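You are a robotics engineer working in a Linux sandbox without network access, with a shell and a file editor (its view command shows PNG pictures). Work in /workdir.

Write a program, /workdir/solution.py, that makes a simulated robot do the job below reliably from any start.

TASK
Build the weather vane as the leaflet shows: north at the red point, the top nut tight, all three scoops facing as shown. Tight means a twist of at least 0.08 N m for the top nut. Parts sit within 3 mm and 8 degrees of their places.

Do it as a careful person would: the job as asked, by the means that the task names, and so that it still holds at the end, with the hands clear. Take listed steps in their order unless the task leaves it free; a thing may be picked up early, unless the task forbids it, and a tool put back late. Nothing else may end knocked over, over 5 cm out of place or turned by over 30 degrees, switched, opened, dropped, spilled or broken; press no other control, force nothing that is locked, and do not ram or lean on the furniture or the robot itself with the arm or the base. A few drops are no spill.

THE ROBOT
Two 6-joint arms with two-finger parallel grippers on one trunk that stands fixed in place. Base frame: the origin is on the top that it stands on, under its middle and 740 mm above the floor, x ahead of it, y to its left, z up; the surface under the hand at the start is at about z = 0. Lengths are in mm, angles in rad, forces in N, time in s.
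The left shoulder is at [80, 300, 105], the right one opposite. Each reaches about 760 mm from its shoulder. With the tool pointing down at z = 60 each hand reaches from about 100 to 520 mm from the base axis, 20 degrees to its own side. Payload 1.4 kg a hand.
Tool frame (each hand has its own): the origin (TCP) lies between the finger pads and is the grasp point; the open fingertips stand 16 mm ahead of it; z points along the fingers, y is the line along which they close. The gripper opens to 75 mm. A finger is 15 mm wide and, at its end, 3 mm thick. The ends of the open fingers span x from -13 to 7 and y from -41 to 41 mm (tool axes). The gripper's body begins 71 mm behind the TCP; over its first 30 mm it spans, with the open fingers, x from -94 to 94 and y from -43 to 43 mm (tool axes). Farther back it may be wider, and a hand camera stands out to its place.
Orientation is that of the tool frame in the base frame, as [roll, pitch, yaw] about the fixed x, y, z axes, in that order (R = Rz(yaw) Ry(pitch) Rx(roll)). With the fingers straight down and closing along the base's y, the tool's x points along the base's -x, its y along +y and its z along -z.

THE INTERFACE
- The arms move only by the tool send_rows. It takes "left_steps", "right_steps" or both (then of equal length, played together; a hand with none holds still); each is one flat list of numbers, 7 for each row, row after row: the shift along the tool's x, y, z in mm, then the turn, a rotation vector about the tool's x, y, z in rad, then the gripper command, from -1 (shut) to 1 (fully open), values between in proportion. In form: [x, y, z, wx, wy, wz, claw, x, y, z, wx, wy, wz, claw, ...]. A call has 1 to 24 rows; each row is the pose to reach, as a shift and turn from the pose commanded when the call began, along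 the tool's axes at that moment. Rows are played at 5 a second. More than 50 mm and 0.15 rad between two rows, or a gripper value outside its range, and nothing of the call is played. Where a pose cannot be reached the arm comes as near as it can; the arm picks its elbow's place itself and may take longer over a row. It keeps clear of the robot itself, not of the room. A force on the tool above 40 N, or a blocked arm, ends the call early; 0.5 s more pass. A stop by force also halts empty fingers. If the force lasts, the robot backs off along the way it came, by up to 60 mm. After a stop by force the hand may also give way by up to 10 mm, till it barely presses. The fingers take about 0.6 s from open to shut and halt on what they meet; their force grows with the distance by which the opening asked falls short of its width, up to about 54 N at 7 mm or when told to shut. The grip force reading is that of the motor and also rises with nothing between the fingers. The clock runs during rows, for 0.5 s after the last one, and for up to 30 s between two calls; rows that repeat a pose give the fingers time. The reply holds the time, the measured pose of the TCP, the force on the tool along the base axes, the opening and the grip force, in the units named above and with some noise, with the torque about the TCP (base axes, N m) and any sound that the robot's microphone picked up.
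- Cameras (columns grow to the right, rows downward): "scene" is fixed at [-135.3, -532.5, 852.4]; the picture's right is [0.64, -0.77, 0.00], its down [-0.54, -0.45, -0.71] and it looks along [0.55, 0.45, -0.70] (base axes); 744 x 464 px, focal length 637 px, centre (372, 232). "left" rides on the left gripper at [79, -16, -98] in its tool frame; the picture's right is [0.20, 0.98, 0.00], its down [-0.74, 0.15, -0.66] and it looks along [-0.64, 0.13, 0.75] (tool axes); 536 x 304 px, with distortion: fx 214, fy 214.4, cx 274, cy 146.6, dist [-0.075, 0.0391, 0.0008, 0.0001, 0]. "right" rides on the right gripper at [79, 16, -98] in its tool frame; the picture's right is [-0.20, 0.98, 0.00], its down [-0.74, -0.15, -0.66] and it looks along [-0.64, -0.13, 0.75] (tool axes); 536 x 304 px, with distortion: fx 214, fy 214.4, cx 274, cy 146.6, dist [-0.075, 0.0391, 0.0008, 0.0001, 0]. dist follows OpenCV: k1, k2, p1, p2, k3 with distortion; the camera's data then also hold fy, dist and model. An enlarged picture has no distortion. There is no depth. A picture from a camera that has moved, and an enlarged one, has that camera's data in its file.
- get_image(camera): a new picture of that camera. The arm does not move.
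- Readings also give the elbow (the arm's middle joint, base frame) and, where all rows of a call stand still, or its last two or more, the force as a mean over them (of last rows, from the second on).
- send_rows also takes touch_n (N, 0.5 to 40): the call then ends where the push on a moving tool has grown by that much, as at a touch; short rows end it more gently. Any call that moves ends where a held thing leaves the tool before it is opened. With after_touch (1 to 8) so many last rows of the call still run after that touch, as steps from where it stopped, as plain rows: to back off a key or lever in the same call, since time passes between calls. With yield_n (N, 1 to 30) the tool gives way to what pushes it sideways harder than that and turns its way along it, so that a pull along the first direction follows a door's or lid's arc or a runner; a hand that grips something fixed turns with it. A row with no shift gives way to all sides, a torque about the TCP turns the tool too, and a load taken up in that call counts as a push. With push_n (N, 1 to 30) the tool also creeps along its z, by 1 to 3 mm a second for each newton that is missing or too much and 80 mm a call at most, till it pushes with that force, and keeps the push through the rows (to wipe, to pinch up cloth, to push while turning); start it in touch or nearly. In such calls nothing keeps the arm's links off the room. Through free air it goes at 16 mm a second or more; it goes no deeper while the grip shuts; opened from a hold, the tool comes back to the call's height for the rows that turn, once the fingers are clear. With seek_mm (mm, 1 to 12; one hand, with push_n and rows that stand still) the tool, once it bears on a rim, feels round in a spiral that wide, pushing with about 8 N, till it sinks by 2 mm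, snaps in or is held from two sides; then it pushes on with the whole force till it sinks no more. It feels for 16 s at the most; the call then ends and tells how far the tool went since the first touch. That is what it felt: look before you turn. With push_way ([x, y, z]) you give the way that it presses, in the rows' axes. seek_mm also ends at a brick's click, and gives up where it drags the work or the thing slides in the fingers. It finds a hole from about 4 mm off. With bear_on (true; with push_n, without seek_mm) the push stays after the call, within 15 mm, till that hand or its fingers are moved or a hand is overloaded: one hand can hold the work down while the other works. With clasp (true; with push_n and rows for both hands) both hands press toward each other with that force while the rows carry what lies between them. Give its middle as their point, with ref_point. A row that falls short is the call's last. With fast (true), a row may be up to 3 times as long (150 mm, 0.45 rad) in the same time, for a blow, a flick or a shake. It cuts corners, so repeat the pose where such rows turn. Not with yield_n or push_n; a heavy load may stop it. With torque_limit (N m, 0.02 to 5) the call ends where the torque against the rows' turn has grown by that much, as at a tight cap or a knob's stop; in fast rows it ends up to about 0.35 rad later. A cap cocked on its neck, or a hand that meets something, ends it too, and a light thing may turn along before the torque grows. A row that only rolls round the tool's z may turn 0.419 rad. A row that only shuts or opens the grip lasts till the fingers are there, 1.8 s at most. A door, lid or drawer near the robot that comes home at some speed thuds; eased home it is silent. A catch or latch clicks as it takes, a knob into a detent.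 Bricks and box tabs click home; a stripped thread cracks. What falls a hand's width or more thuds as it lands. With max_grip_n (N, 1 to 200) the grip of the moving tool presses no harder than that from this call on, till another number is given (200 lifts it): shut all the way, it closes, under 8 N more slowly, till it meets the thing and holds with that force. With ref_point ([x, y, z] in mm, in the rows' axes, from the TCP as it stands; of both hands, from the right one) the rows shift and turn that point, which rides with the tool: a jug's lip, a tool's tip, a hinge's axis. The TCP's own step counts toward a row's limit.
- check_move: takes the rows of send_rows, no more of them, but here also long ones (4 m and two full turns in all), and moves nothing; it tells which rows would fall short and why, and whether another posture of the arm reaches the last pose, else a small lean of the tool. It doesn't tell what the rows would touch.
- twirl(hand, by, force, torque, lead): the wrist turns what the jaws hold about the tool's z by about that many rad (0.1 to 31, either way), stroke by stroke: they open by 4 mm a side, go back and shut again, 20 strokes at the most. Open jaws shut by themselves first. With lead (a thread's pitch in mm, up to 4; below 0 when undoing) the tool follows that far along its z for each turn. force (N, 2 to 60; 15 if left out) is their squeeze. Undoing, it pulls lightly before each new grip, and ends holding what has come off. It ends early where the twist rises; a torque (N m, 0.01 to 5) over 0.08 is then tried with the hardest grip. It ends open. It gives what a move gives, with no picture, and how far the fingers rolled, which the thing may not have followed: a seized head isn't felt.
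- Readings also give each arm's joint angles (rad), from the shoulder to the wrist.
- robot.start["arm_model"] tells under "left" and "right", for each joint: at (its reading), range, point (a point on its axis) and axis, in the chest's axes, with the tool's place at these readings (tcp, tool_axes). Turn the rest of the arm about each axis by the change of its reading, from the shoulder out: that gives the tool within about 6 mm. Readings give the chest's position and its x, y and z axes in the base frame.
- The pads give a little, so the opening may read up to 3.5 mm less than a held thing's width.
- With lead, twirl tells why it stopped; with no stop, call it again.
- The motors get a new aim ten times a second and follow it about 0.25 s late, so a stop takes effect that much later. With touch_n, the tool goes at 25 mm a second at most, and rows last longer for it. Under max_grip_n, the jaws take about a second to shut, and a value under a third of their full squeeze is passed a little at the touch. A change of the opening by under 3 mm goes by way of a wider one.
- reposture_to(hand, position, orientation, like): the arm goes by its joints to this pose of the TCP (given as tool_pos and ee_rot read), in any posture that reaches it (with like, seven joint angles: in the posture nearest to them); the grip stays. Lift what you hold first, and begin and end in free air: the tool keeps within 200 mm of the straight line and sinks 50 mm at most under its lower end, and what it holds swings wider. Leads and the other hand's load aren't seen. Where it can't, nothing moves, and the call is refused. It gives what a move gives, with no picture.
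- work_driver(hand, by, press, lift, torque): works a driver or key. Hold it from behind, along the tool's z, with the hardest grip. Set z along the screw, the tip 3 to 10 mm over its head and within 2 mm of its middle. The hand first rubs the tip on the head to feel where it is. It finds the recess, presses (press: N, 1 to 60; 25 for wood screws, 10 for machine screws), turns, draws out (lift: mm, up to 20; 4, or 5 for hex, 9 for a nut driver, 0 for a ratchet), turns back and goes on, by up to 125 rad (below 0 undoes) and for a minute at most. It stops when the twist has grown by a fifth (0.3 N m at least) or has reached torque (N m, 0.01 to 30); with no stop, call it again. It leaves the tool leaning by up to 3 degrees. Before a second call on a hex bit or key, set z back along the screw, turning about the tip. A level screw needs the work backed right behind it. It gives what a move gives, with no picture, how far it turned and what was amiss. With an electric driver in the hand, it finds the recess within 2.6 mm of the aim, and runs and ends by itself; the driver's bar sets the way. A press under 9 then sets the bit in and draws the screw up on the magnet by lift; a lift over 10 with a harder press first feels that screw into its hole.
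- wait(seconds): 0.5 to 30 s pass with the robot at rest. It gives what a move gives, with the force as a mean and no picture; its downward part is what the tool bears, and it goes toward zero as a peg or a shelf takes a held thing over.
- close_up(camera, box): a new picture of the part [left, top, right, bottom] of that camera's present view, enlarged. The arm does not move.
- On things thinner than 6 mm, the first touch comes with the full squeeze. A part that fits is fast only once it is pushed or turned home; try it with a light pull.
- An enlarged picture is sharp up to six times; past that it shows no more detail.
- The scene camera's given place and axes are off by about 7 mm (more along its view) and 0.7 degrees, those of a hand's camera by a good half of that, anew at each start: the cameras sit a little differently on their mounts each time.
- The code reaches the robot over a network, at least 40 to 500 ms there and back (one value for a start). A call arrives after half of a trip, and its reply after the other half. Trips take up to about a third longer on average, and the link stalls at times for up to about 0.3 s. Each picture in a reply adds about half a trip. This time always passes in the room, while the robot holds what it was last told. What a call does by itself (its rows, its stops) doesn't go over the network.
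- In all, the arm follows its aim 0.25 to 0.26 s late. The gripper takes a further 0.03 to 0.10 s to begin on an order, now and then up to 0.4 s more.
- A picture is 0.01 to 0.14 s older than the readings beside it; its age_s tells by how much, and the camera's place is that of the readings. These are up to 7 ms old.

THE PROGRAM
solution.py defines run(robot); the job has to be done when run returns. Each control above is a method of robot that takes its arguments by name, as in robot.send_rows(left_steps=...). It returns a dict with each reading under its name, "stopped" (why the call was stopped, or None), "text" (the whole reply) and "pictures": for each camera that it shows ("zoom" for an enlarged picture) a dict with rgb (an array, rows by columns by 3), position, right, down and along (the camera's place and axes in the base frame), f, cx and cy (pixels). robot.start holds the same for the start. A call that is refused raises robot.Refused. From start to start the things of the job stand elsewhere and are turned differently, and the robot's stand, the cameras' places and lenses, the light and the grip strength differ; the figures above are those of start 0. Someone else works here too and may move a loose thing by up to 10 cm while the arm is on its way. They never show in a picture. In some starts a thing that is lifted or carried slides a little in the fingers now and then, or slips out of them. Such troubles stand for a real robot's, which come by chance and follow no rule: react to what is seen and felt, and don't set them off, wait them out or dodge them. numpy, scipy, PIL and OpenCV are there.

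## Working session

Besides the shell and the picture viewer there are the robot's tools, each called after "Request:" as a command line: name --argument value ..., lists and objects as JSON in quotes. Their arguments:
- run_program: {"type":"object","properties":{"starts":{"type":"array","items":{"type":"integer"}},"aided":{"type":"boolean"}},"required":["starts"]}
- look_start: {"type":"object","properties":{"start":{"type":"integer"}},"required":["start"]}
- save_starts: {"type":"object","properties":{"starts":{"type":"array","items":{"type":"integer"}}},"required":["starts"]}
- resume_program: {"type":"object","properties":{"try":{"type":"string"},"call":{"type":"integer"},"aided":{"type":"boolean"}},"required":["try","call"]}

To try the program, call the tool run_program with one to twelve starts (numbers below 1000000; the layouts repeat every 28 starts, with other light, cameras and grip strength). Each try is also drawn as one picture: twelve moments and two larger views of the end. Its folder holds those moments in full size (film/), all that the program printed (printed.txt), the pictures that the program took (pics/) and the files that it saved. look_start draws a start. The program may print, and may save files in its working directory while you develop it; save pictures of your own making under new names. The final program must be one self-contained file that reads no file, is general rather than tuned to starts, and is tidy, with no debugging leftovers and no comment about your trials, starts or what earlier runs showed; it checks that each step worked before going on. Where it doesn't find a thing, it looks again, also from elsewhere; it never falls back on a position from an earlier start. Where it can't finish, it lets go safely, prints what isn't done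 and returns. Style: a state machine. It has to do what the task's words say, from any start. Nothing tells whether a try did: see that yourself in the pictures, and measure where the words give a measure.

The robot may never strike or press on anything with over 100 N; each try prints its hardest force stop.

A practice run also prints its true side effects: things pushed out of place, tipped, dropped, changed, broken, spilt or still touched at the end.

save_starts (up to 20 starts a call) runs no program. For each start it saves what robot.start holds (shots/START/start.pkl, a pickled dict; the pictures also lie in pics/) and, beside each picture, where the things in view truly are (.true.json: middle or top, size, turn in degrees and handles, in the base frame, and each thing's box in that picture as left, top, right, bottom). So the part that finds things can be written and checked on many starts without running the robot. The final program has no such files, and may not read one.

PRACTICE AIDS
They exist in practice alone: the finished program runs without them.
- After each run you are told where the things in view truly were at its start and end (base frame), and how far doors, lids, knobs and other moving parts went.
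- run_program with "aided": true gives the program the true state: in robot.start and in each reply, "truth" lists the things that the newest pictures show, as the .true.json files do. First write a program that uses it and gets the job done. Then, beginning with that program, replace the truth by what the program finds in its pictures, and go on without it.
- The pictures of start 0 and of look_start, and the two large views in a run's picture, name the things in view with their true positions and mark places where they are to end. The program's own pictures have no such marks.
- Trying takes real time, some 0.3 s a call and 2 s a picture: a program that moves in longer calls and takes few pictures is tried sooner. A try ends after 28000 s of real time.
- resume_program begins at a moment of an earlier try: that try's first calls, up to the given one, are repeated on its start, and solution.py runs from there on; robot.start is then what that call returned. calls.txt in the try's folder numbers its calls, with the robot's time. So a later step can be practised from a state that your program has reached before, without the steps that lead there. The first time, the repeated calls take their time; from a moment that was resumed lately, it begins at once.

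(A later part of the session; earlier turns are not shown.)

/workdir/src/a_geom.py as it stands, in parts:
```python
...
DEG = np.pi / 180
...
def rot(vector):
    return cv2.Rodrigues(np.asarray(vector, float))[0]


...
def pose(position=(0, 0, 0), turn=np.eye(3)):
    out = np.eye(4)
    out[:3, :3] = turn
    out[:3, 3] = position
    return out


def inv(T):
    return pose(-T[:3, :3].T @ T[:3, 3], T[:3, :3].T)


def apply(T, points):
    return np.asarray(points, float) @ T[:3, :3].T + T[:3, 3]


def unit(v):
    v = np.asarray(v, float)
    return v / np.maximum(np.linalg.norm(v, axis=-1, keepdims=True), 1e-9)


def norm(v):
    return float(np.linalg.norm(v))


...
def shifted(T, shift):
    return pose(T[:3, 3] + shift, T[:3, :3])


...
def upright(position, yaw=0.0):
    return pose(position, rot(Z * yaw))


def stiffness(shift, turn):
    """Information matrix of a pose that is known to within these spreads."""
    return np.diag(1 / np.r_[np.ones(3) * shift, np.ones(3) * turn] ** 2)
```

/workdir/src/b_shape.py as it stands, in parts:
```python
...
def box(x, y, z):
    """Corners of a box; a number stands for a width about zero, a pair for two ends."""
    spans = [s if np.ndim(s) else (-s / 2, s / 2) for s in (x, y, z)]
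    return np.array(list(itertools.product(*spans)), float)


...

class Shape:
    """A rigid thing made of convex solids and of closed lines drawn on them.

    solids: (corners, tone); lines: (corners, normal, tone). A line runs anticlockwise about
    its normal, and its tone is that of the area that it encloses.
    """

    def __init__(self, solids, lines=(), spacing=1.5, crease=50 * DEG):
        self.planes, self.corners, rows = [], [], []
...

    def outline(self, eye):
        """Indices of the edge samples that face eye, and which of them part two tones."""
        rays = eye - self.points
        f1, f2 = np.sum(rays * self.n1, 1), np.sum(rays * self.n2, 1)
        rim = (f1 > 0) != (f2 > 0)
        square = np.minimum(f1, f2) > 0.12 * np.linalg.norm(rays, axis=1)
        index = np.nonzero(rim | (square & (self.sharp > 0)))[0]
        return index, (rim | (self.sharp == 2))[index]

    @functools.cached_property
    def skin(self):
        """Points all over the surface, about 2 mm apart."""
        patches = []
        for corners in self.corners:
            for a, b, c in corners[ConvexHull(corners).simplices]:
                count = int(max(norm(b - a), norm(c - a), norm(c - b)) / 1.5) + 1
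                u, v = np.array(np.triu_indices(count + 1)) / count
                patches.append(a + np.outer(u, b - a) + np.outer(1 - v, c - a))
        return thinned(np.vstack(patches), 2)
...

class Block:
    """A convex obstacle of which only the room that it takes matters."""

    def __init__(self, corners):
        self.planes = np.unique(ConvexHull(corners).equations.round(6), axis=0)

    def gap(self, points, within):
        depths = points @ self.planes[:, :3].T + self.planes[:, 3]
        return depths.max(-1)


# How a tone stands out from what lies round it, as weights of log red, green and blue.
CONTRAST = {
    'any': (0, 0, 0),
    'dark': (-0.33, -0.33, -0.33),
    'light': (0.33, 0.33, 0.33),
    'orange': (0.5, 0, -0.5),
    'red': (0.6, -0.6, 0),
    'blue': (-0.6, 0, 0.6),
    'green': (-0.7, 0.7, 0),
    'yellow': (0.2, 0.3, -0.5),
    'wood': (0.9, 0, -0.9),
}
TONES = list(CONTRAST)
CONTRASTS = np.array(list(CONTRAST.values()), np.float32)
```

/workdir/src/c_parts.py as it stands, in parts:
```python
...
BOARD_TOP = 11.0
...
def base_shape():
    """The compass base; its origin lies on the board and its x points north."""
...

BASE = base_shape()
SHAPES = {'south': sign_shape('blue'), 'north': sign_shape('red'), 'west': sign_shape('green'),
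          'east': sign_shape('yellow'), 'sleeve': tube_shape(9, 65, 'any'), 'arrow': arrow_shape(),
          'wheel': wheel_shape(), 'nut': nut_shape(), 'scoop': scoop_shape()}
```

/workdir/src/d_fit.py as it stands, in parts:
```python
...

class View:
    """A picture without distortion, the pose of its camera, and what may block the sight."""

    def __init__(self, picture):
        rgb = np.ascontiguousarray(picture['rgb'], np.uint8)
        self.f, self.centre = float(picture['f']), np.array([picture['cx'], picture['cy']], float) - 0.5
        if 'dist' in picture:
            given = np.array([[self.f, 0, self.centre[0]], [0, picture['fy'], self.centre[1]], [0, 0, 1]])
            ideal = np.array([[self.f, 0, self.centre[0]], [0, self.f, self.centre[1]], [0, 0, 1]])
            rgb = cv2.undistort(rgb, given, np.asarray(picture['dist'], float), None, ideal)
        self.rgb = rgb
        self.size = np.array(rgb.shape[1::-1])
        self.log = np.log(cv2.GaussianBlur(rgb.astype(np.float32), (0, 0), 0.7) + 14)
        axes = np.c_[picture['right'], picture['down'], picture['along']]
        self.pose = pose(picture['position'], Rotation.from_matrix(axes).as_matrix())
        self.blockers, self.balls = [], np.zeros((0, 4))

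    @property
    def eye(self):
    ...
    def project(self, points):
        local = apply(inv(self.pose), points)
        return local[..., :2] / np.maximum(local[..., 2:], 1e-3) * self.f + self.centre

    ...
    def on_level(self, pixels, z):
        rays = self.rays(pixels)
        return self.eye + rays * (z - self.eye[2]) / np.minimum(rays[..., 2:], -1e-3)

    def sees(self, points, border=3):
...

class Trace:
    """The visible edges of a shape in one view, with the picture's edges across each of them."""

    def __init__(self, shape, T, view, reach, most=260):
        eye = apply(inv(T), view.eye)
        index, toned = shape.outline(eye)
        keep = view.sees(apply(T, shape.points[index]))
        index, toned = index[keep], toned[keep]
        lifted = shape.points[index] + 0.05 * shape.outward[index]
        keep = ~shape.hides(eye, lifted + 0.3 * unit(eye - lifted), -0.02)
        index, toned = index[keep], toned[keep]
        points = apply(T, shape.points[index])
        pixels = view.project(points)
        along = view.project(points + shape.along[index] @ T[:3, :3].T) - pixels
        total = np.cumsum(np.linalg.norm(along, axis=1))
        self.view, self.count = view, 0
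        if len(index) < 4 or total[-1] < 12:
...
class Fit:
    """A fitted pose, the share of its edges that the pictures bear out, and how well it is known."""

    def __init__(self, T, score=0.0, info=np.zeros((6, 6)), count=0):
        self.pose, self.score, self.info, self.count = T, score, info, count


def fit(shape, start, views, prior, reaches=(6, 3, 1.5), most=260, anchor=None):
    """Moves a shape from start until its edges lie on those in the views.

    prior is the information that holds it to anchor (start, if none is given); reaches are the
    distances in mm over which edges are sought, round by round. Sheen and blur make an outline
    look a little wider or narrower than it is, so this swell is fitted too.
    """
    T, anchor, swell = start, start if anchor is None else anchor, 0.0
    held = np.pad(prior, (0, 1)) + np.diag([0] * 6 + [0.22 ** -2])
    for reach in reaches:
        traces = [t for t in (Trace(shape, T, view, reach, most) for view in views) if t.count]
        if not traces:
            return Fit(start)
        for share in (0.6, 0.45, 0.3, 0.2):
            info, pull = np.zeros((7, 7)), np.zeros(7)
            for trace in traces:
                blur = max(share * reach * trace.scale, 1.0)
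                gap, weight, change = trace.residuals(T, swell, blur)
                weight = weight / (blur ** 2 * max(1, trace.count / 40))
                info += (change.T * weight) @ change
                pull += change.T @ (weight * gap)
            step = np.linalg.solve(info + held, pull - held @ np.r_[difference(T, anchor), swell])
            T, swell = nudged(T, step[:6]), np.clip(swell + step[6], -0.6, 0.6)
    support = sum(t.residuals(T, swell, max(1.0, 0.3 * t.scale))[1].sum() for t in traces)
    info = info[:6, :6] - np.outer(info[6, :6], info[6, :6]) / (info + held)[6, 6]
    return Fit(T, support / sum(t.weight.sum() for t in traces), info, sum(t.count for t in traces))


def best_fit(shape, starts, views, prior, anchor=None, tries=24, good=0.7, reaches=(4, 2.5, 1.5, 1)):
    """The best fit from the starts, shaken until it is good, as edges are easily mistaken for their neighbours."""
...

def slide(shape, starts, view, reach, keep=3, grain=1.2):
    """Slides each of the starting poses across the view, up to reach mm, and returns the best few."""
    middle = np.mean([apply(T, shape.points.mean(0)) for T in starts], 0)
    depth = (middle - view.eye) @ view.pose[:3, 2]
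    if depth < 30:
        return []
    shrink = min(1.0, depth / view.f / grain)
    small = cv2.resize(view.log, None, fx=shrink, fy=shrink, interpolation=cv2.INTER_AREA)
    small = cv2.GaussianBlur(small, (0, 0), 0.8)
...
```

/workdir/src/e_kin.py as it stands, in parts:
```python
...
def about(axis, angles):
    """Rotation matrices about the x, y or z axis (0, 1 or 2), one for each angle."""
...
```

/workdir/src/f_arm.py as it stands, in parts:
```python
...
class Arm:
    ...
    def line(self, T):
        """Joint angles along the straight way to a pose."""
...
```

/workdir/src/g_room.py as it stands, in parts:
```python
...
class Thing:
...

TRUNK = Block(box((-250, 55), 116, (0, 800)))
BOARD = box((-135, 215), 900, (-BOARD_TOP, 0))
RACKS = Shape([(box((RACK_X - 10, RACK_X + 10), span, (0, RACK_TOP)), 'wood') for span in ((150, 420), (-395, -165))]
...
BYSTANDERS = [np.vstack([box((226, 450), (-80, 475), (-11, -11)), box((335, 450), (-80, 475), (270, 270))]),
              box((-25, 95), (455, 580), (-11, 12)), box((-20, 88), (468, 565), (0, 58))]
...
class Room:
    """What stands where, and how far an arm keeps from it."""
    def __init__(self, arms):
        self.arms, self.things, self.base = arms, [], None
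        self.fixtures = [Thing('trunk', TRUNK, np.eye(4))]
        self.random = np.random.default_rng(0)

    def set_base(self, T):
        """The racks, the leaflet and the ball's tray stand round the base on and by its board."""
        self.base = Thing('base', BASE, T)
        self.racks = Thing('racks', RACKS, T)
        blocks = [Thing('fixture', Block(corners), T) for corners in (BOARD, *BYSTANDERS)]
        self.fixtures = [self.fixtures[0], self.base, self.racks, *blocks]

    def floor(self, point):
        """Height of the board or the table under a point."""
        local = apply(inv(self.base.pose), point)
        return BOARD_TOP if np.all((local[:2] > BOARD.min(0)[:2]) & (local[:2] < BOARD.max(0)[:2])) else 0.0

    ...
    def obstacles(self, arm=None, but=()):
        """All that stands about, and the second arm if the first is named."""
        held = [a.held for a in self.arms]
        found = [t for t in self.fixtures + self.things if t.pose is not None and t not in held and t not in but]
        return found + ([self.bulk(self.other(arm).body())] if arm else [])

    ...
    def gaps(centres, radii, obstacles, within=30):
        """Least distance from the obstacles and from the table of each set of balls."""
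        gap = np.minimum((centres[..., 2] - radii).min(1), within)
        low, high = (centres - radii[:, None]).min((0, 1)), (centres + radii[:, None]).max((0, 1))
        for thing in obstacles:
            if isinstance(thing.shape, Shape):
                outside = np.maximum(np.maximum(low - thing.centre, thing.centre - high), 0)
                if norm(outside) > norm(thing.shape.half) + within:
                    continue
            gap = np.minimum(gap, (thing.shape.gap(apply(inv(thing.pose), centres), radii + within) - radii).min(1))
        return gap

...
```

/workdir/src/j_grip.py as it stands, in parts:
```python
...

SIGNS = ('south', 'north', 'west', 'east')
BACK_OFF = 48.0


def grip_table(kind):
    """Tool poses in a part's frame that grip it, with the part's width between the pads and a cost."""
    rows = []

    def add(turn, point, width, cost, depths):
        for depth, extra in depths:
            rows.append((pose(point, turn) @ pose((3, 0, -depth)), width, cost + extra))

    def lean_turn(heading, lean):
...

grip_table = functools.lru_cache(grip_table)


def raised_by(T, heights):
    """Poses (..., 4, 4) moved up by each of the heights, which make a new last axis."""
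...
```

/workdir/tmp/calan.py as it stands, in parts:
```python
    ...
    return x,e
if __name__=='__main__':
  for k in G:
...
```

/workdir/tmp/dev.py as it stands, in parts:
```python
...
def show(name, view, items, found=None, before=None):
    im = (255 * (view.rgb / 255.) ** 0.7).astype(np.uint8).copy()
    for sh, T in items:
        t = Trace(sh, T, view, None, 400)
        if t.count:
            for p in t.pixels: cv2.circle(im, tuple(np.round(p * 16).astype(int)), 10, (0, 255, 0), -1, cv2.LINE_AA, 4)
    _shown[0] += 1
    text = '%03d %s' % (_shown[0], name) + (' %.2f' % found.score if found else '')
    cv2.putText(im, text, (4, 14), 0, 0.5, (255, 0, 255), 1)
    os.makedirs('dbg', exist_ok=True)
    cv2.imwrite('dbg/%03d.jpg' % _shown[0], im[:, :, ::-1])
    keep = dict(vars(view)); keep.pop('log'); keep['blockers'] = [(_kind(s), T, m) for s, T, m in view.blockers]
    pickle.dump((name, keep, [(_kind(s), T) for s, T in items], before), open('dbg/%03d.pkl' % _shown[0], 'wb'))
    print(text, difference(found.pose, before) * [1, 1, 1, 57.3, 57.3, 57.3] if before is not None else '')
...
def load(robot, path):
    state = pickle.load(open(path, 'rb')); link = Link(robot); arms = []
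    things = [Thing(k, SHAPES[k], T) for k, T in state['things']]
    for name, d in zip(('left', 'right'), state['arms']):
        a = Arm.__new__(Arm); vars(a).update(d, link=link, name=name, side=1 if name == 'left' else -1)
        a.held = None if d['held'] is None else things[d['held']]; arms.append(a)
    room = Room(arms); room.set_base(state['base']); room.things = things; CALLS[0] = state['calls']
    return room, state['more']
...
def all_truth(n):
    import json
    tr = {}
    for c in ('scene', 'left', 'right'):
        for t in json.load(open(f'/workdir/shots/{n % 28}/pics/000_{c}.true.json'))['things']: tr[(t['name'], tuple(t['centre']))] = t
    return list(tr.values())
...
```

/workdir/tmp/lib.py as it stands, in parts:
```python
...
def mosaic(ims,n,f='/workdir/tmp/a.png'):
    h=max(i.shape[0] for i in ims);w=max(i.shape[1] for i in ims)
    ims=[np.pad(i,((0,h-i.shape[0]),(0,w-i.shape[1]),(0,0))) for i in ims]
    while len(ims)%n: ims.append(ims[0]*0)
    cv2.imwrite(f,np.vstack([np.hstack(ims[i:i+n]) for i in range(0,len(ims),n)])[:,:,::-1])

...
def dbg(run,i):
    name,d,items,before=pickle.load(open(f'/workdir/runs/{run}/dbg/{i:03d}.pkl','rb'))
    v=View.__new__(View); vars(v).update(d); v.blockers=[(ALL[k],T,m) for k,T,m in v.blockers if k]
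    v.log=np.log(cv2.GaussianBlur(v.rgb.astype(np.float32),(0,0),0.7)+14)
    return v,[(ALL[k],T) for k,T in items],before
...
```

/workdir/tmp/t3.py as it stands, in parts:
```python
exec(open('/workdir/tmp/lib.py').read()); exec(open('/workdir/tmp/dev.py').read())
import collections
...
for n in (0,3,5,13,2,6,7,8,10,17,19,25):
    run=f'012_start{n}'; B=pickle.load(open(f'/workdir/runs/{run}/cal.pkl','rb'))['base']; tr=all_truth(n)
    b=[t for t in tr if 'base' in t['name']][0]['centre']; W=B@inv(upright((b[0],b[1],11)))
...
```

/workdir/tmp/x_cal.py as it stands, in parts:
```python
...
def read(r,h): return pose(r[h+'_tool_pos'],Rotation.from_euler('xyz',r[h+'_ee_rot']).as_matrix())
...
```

```bash
cd /workdir && python3 - <<'EOF'
p='src/b_shape.py'; s=open(p).read()
a=s.index('class Shape:'); b=s.index('    def outline(self')
s=s[:a]+'''class Block:
    """Convex solids, each given by its corners, of which only the room that they take matters."""

    def __init__(self, *solids):
        hulls = [ConvexHull(corners) for corners in solids]
        self.planes = [np.unique(hull.equations.round(6), axis=0) for hull in hulls]
        self.corners = [hull.points[hull.vertices] for hull in hulls]
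        self.balls = [(c.mean(0), np.linalg.norm(c - c.mean(0), axis=1).max()) for c in self.corners]
        low, high = np.vstack(self.corners).min(0), np.vstack(self.corners).max(0)
        self.middle, self.half = (low + high) / 2, (high - low) / 2

    def gap(self, points, within):
        return np.min([(points @ planes[:, :3].T + planes[:, 3]).max(-1) for planes in self.planes], 0)

    def hides(self, eye, points, margin=0.0):
        """Which points lie behind the solids, grown by margin, as seen from eye."""
        hidden = np.zeros(len(points), bool)
        rays = points - eye
        length = np.linalg.norm(rays, axis=1)
        rays = rays / length[:, None]
        for planes, (centre, radius) in zip(self.planes, self.balls):
            near = ~hidden & (np.sum((centre - eye) ** 2) - (rays @ (centre - eye)) ** 2 < (radius + margin + 1) ** 2)
            if near.any():
                slope = rays[near] @ planes[:, :3].T
                slope[np.abs(slope) < 1e-9] = 1e-9
                at = (margin - planes[:, 3] - planes[:, :3] @ eye) / slope
                enter = np.where(slope < 0, at, 0).max(1)
                leave = np.where(slope > 0, at, np.inf).min(1)
                hidden[near] = (enter < leave) & (enter < length[near])
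        return hidden


class Shape(Block):
    """A rigid thing made of convex solids and of closed lines drawn on them.

    solids: (corners, tone); lines: (corners, normal, tone). A line runs anticlockwise about
    its normal, and its tone is that of the area that it encloses.
    """

    def __init__(self, solids, lines=(), spacing=1.5, crease=50 * DEG):
        super().__init__(*(corners for corners, _ in solids))
        rows = []

        def sample(a, b, n1, n2, outward, sharp, tone):
            count = max(1, round(norm(b - a) / spacing))
            for t in (np.arange(count) + 0.5) / count:
                rows.append(np.r_[a + t * (b - a), (b - a) / count, n1, n2, outward, sharp, TONES.index(tone)])

        for corners, tone in solids:
            hull = ConvexHull(corners)
            normals = hull.equations[:, :3]
            for i, k in zip(*np.nonzero(hull.neighbors > np.arange(len(normals))[:, None])):
                n1, n2 = normals[i], normals[hull.neighbors[i, k]]
                if n1 @ n2 < 0.99999:
                    a, b = corners[np.delete(hull.simplices[i], k)]
                    sample(a, b, n1, n2, unit(n1 + n2), n1 @ n2 < np.cos(crease), tone)
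        for corners, normal, tone in lines:
            for a, b in zip(corners, np.roll(corners, -1, 0)):
                sample(a, b, normal, normal, unit(np.cross(b - a, normal)), 2, tone)
        rows = np.array(rows)
        self.points, self.along, self.n1, self.n2, self.outward = np.split(rows[:, :15], 5, 1)
        self.sharp, self.tone = rows[:, 15].astype(int), rows[:, 16].astype(int)

'''+s[b:]
a=s.index('class Block:\n    """A convex obstacle'); b=s.index('# How a tone')
s=s[:a]+s[b:]
open(p,'w').write(s)

p='src/d_fit.py'; s=open(p).read()
s=s.replace("        self.blockers, self.balls = [], np.zeros((0, 4))\n","        self.blockers, self.balls = [], np.zeros((0, 4))\n        self.known, self.layers = np.zeros(rgb.shape[:2], bool), {}\n")
s=s.replace('''

class Trace:''','''
    def edges(self, shrink, tone, sector):
        """How clearly the shrunk picture shows an edge of this tone that faces this way, from 0 to 1."""
        if shrink not in self.layers:
            def shrunk(image):
                return cv2.resize(image, None, fx=shrink, fy=shrink, interpolation=cv2.INTER_AREA)

            small = cv2.GaussianBlur(shrunk(self.log), (0, 0), 0.8)
            slopes = [cv2.Sobel(small, cv2.CV_32F, *d, scale=0.25) for d in ((1, 0), (0, 1))]
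            self.layers[shrink] = (*slopes, shrunk(self.known.astype(np.float32)) > 0.3)
        if (shrink, tone, sector) not in self.layers:
            (gx, gy, known), angle = self.layers[shrink], sector * np.pi / 8
            fall, across = -(gx * np.cos(angle) + gy * np.sin(angle)), gy * np.cos(angle) - gx * np.sin(angle)
            size = np.maximum(fall @ CONTRASTS[tone], 0) if tone else np.sqrt(np.mean(fall ** 2, 2))
            size = size ** 2 / (size ** 2 + 0.05 ** 2 + 2 * np.mean(across ** 2, 2))
            self.layers[shrink, tone, sector] = np.where(known, UNSEEN, size).astype(np.float32)
        return self.layers[shrink, tone, sector]


class Trace:''')
s=s.replace('''class View:''','''UNSEEN = 0.15


class View:''')
s=s.replace('''    def __init__(self, shape, T, view, reach, most=260):
        eye = apply(inv(T), view.eye)
        index, toned = shape.outline(eye)
        keep = view.sees(apply(T, shape.points[index]))
        index, toned = index[keep], toned[keep]
''','''    def __init__(self, shape, T, view, reach, most=260, whole=False):
        eye = apply(inv(T), view.eye)
        index, toned = shape.outline(eye)
        keep = view.sees(apply(T, shape.points[index])) | whole
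        index, toned, self.share = index[keep], toned[keep], keep.sum() / max(len(keep), 1)
''')
s=s.replace("""        self.pose, self.score, self.info, self.count = T, score, info, count""","""        self.pose, self.score, self.info, self.share = T, score, info, share""")
s=s.replace("info=np.zeros((6, 6)), count=0)","info=np.zeros((6, 6)), share=0.0)")
s=s.replace('''"""A fitted pose, the share of its edges that the pictures bear out, and how well it is known."""''','''"""A fitted pose, how far the pictures bear out its edges, how well it is known and how much is in sight."""''')
s=s.replace("info, sum(t.count for t in traces))","info, max(t.share for t in traces))")
a=s.index('def slide(')
s=s[:a]+'''def slide(shape, starts, view, reach, keep=3, grain=1.2, level=False):
    """Slides each starting pose across the view, or level with the table, up to reach mm; returns the best few."""
    depth = (np.mean([apply(T, shape.middle) for T in starts], 0) - view.eye) @ view.pose[:3, 2]
    if depth < 30:
        return []
    shrink = min(1.0, 1.25 ** round(np.log(depth / view.f / grain) / np.log(1.25)))
    lens = np.diag([view.f * shrink, view.f * shrink, 1])
    lens[:2, 2] = (view.centre + 0.5) * shrink - 0.5
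    lens = lens @ view.pose[:3, :3].T
    steps, span, found = grain * (np.eye(3) if level else view.pose[:3, :3])[:, :2], int(np.ceil(reach / grain)), []
    for T in starts:
        trace = Trace(shape, T, view, None, 130, level)
        if trace.count < 8:
            continue
        warps = np.tile(np.c_[lens @ steps, Z], (trace.count, 1, 1))
        warps[:, :, 2] = (apply(T, trace.local) - steps @ [span, span] - view.eye) @ lens.T
        sectors = np.round(np.arctan2(trace.normal[:, 1], trace.normal[:, 0]) * 8 / np.pi).astype(int)
        total = np.zeros((2 * span + 1,) * 2, np.float32)
        for warp, sector, tone, weight in zip(warps, sectors, trace.tones, trace.weight):
            edges = cv2.warpPerspective(view.edges(shrink, tone, sector % (16 if tone else 8)), warp, total.shape,
                                        flags=cv2.WARP_INVERSE_MAP | cv2.INTER_NEAREST, borderValue=UNSEEN)
            cv2.scaleAdd(edges, weight, total, total)
        v, u = np.unravel_index(total.argmax(), total.shape)
        found.append(Fit(shifted(T, steps @ [u - span, v - span]), float(total.max()) / (trace.weight.sum() + 6)))
    return sorted(found, key=lambda f: -f.score)[:keep]
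'''
open(p,'w').write(s)
p='tmp/lib.py'; s=open(p).read()
s=s.replace("    v.log=np.log","    v.known=np.zeros(v.rgb.shape[:2],bool); v.layers={}\n    v.log=np.log"); open(p,'w').write(s)
p='tmp/dev.py'; s=open(p).read()
s=s.replace("keep.pop('log');","keep.pop('log'); keep.pop('layers'); keep.pop('known');"); open(p,'w').write(s)
EOF
cat > src/i_find.py <<'EOF'


# ---------------------------------------------------------------- finding the loose parts

# The colours of the parts against grey, as log(red / green) and log(blue / green).
HUES = {'scoop': (0.72, -0.98), 'nut': (-0.34, 0.48), 'north': (0.75, -0.06), 'south': (-0.26, 0.41),
        'east': (0.2, -0.98), 'west': (-0.43, -0.31)}
TABLE = np.array([[60.0, -620], [640, 720]])


@functools.cache
def rests(kind):
    """The rotations in which a part may lie about."""
    def turned(pitch, roll, period, step):
        tilt = rot(Y * pitch * DEG) @ rot(X * roll * DEG)
        return [rot(Z * yaw * DEG) @ tilt for yaw in np.arange(0, period, step)]

    if kind == 'scoop':
        ways = [(pitch, 0, 360, 15) for pitch in (-54, -75, -105, 0, 90)] + [(-50, roll, 360, 20) for roll in (-60, 60)]
    elif kind in SIGNS:
        ways = [(0, 0, 180, 12), (90, 0, 360, 10), (0, 90, 360, 12), (0, 180, 180, 12)]
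    else:
        ways = {'sleeve': [(0, 0, 1, 1), (90, 0, 180, 7.5)], 'nut': [(0, 0, 1, 1), (180, 0, 1, 1), (90, 0, 360, 20)],
                'arrow': [(0, 0, 360, 5), (0, 90, 360, 5), (0, -90, 360, 5)],
                'wheel': [(0, 0, 120, 5), (180, 0, 120, 5)]}[kind]
    return [turn for way in ways for turn in turned(*way)]


def laid(shape, turn, place):
    """The pose of a shape, so turned, that has its middle above a place and its lowest point level with it."""
    corners = np.vstack(shape.corners) @ turn.T
    return pose(place - np.r_[(turn @ shape.middle)[:2], corners[:, 2].min()], turn)


def hue_match(view, kind):
    """Which pixels have a part's colour."""
    chroma = view.log[..., ::2] - view.log[..., 1:2]
    plain = np.abs(chroma).max(2) < 0.25
    chroma = chroma - (np.median(chroma[plain], 0) if plain.mean() > 0.1 else 0)
    hue = np.array(HUES[kind])
    along = chroma @ hue / (hue @ hue)
    return (along > 0.5) & (np.abs(chroma @ [-hue[1], hue[0]]) / (hue @ hue) < 0.33 * along)


def colour_share(view, kind, T):
    """How much of the part's outline, at this pose, is filled with its colour."""
    shape = SHAPES[kind]
    points = apply(T, np.vstack([c.mean(0) + 0.7 * (c - c.mean(0)) for c in shape.corners]))
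    pixels = view.project(points[view.sees(points)]).round().astype(int)
    if not len(pixels):
        return 0.0
    if kind in HUES:
        return float(hue_match(view, kind)[pixels[:, 1], pixels[:, 0]].mean())
    colours = view.log[pixels[:, 1], pixels[:, 0]]
    lightness = colours.mean(1) - np.median(view.log)
    return float(np.mean((np.ptp(colours, axis=1) < 0.3) & (lightness < -0.25 if kind == 'arrow' else lightness > -0.7)))


def mask_known(room, view):
    """Marks the pixels that show what is known already, or no part of the table."""
    width, height = view.size
    pixels = np.stack(np.meshgrid(np.arange(1, width, 3), np.arange(1, height, 3)), -1)
    points = view.on_level(pixels.reshape(-1, 2), BOARD_TOP)
    blockers = view.blockers
    view.blockers = [(t.shape, t.pose, 3) for t in room.obstacles() if t.kind != 'board']
    free = view.sees(points) & np.all((points[:, :2] > TABLE[0]) & (points[:, :2] < TABLE[1]), 1)
    view.blockers = blockers
    known = cv2.resize((~free).reshape(pixels.shape[:2]).astype(np.uint8), (width, height), interpolation=cv2.INTER_NEAREST)
    view.known, view.layers = cv2.dilate(known, np.ones((5, 5))) > 0, {}


def coloured_leads(room, view, kind):
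    """Places where a patch of a part's colour lies."""
    patches = cv2.morphologyEx((hue_match(view, kind) & ~view.known).astype(np.uint8), cv2.MORPH_CLOSE, np.ones((5, 5)))
    _, _, stats, middles = cv2.connectedComponentsWithStats(patches)
    places = view.on_level(middles[1:], 25)
    areas = stats[1:, cv2.CC_STAT_AREA] * ((places - view.eye) @ view.pose[:3, 2] / view.f) ** 2
    return [places[i] for i in np.argsort(-areas)[:5] if areas[i] > 110]


def plain_leads(room, view, kind):
    """Places where the outline of a part without colour suits the edges that nothing else explains."""
    edges = np.max([view.edges(1.0, 0, sector) for sector in range(0, 8, 2)], 0) > 0.45
    points = view.on_level(np.argwhere(edges)[:, ::-1], 20)
    local = np.abs(apply(inv(room.board.pose), points) - room.board.shape.middle) - room.board.shape.half
    points = points[(np.abs(local[:, :2].max(1)) > 10) & (np.linalg.norm(points - view.eye, axis=1) < 600)]
    cells, counts = np.unique(np.round(points[:, :2] / 80), axis=0, return_counts=True)
    found, shape = [], SHAPES[kind]
    for cell in 80 * cells[np.argsort(-counts)[:min(9, np.sum(counts > 25))]]:
        place = np.r_[cell, room.floor(np.r_[cell, 0])]
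        found += slide(shape, [laid(shape, turn, place) for turn in rests(kind)], view, 52, 1, 2.0, True)
    places = []
    for lead in sorted(found, key=lambda f: -f.score):
        place = apply(lead.pose, shape.middle)
        if lead.score > 0.33 and all(norm(place - other) > 25 for other in places):
            places.append(place)
    return places[:3]


def resting_prior(room, shape, T):
    """Information on the pose of a part at rest: less where an edge or a rack may prop it up."""
    corners = apply(T, np.vstack(shape.corners))
    floors = {room.floor(corner + way) for corner in corners[::5] for way in (8 * X, -8 * X, 8 * Y, -8 * Y)}
    propped = len(floors) > 1 or room.gaps(corners[None], np.zeros(len(corners)), [room.racks, room.base]) < 0
    propped |= min(t.shape.gap(apply(inv(t.pose), corners), 10).min() for t in (room.racks, room.base)) < 8
    tilt = 20 if shape is SHAPES['scoop'] else 7 if propped else 1.5
    return stiffness((8, 8, 6 if propped else 1.5), np.array([tilt, tilt, 15]) * DEG)


def identify(room, view, kind, place, reach):
    """The best fit of a part, in whatever way it lies, near a place in a view."""
    shape, fits = SHAPES[kind], []
    floors = {room.floor(place + reach * way) for way in (X, -X, Y, -Y)}
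    starts = []
    for floor, turn in itertools.product(floors, rests(kind)):
        T = laid(shape, turn, np.r_[place[:2], floor])
        middle = apply(T, shape.middle)
        starts.append(shifted(T, view.on_level(view.project(place), middle[2]) - middle))
    for start in slide(shape, starts, view, reach, 6, 1.5, True):
        fits.append(fit(shape, start.pose, [view], resting_prior(room, shape, start.pose), (5, 3, 1.5, 1)))
    if not fits:
        return Fit(np.eye(4))
    best = max(fits, key=lambda f: f.score * min(1, f.share / 0.8))
    starts = [best.pose]
    if kind == 'scoop':
        starts += [best.pose @ pose(turn=rot(X * spin * DEG)) for spin in range(15, 360, 15)]
        starts = [best.pose] + [start.pose for start in slide(shape, starts, view, 1, 3, 1.0)]
        starts = [max((fit(shape, T, [view], stiffness(3, 10 * DEG), (3, 1.5, 1)) for T in starts), key=lambda f: f.score).pose]
    return best_fit(shape, starts, [view], resting_prior(room, shape, starts[0]), tries=12)
EOF
python3 - <<'EOF'
p='/workdir/src/g_room.py'; s=open(p).read()
s=s.replace("""        self.fixtures = [Thing('trunk', TRUNK, np.eye(4))]
""","""        self.fixtures = [Thing('trunk', TRUNK, np.eye(4))]
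""")
s=s.replace("TRUNK = Block(box((-250, 55), 116, (0, 800)))","TRUNK = Block(box((-250, 55), 116, (0, 800)))\nFEET = Block(*(box((-30, 112), (y - 104, y + 104), (0, 8)) for y in (-300, 300)))")
s=s.replace("""        blocks = [Thing('fixture', Block(corners), T) for corners in (BOARD, *BYSTANDERS)]
        self.fixtures = [self.fixtures[0], self.base, self.racks, *blocks]
""","""        self.board = Thing('board', Block(BOARD), T)
        self.fixtures = [self.fixtures[0], Thing('feet', FEET, np.eye(4)), self.base, self.racks, self.board]
        self.fixtures += [Thing('bystander', Block(corners), T) for corners in BYSTANDERS]
""")
s=s.replace("apply(inv(self.base.pose), point)","apply(inv(self.board.pose), point)")
s=s.replace("            if isinstance(thing.shape, Shape):\n                outside","            if isinstance(thing.shape, Block):\n                outside")
open(p,'w').write(s)
p='/workdir/src/j_grip.py'; s=open(p).read()
s=s.replace("SIGNS = ('south', 'north', 'west', 'east')\n","").replace("def grip_table(kind):","@functools.cache\ndef grip_table(kind):").replace("grip_table = functools.lru_cache(grip_table)\n\n\n","")
open(p,'w').write(s)
p='/workdir/src/c_parts.py'; s=open(p).read()
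s=s.replace("BASE = base_shape()","BASE = base_shape()\nSIGNS = ('south', 'north', 'west', 'east')")
open(p,'w').write(s)
EOF
cat > tmp/t4.py <<'EOF'
exec(open('/workdir/tmp/lib.py').read()); exec(open('/workdir/tmp/dev.py').read())
def setup(n):
    run=f'012_start{n}'; B=pickle.load(open(f'/workdir/runs/{run}/cal.pkl','rb'))['base']; tr=all_truth(n)
    b=[t for t in tr if 'base' in t['name']][0]['centre']; W=B@inv(upright((b[0],b[1],11)))
    class A: held=None
    room=Room([A(),A()]); room.set_base(B)
    truth=[(k,apply(W,t['centre']),t['tilt'],t['yaw']) for t in tr for k in SHAPES if k in t['name']]
    return run,room,truth
if __name__=='__main__':
  ims=[]
  for n in map(int,sys.argv[1:]):
    run,room,truth=setup(n)
    room.things=[Thing(k,SHAPES[k],upright(c-23*Z)) for k,c,_,_ in truth if k in SIGNS]
    for i in (1,6,11,16):
        v,_,_=dbg(run,i); t=time.time(); mask_known(room,v); out=[]; im=v.rgb.copy(); im[v.known]//=2
        for kind in ('scoop','nut','sleeve','arrow','wheel'):
            L=(coloured_leads if kind in HUES else plain_leads)(room,v,kind)
            d=[int(min([norm(p-c) for k,c,_,_ in truth if k==kind] or [999])) for p in L]
            vis=[int(norm(c-v.eye)) for k,c,_,_ in truth if k==kind and v.sees(c[None])[0]]
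            if d or vis: out.append(f'{kind}{vis}:{d}')
            for p in L: cv2.putText(im,kind[:2],tuple(v.project(p).astype(int)),0,.4,(255,0,255),1)
        print(n,i,'%.1fs'%(time.time()-t),' '.join(out)); ims.append(im)
  mosaic(ims,4)
EOF
python3 tmp/t4.py 8 19 25
```

```text
8 1 9.1s scoop[347, 423, 520]:[7, 7, 12] sleeve[]:[348, 314, 243] arrow[]:[413] wheel[398]:[25, 1]
8 6 8.7s scoop[452]:[11] nut[414]:[3] sleeve[443]:[130, 2, 385] arrow[]:[386, 442, 206]
8 11 9.0s sleeve[]:[198, 277, 548] arrow[380]:[2, 218, 73] wheel[]:[497, 779]
8 16 9.0s sleeve[]:[820, 711, 710] arrow[]:[634, 614, 584] wheel[]:[1029, 1046, 1015]
19 1 8.4s scoop[433, 436]:[8, 7] sleeve[]:[431, 459, 495] arrow[]:[850, 843, 608] wheel[343]:[27, 317, 308]
19 6 9.5s scoop[399, 450, 480]:[8, 7, 8] nut[396]:[3] sleeve[]:[608, 353, 300] arrow[]:[577] wheel[]:[178]
19 11 9.6s sleeve[417]:[2, 267, 120] arrow[]:[53, 94, 185]
19 16 9.5s sleeve[]:[119, 107, 124] arrow[376]:[0, 135, 67] wheel[]:[700, 531]
25 1 9.7s scoop[451, 371]:[6] sleeve[]:[664, 828, 810] arrow[]:[533, 508, 654] wheel[365]:[27, 3, 156]
25 6 9.5s scoop[415, 412, 460]:[6, 8, 7] nut[441]:[3] sleeve[]:[977, 883, 601] arrow[512]:[17] wheel[]:[212]
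25 11 10.3s scoop[511]:[11] nut[490]:[3] sleeve[]:[490, 593, 313] arrow[444]:[2, 178] wheel[]:[365]
25 16 10.5s sleeve[395]:[475, 498, 288] arrow[549]:[2, 180, 74] wheel[]:[411, 362]
```

View /workdir/tmp/a.png

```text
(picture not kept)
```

```bash
cd /workdir && cat > tmp/t5.py <<'EOF'
exec(open('/workdir/tmp/t4.py').read().split("if __name__")[0])
ims=[]
for n in (8,19,25,7):
    run,room,truth=setup(n); acc=[]
    for i in (1,6,11,16):
        v,_,_=dbg(run,i); v.blockers=[]
        g=np.stack(np.meshgrid(np.arange(-100,760,4),np.arange(-800,900,4),indexing='ij'),-1).reshape(-1,2); P=np.c_[g,np.zeros(len(g))]
        ok=v.sees(P); im=v.sample(v.rgb,v.project(P).reshape(215,425,2)).astype(float); im[~ok.reshape(215,425)]=np.nan; acc.append(im)
    im=np.nan_to_num(np.nanmax(acc,0)).astype(np.uint8)[::-1,::-1].copy(); im=cv2.resize(im,None,fx=2,fy=2)
    for y in range(-800,900,100): cv2.line(im,(int((896-y)/2),0),(int((896-y)/2),430),(0,255,0) if y==0 else (255,0,255),1)
    for x in range(-100,760,100): cv2.line(im,(0,int((756-x)/2)),(850,int((756-x)/2)),(0,255,0) if x==0 else (255,0,255),1)
    ims.append(im); print(n,room.base.pose[:3,3])
mosaic(ims,2)
EOF
python3 tmp/t5.py 2>/dev/null
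```

```text
8 [309.75 -48.24  11.  ]
19 [322.12  49.31  11.  ]
25 [312.73 100.64  11.  ]
7 [269.28 149.2   11.  ]
```

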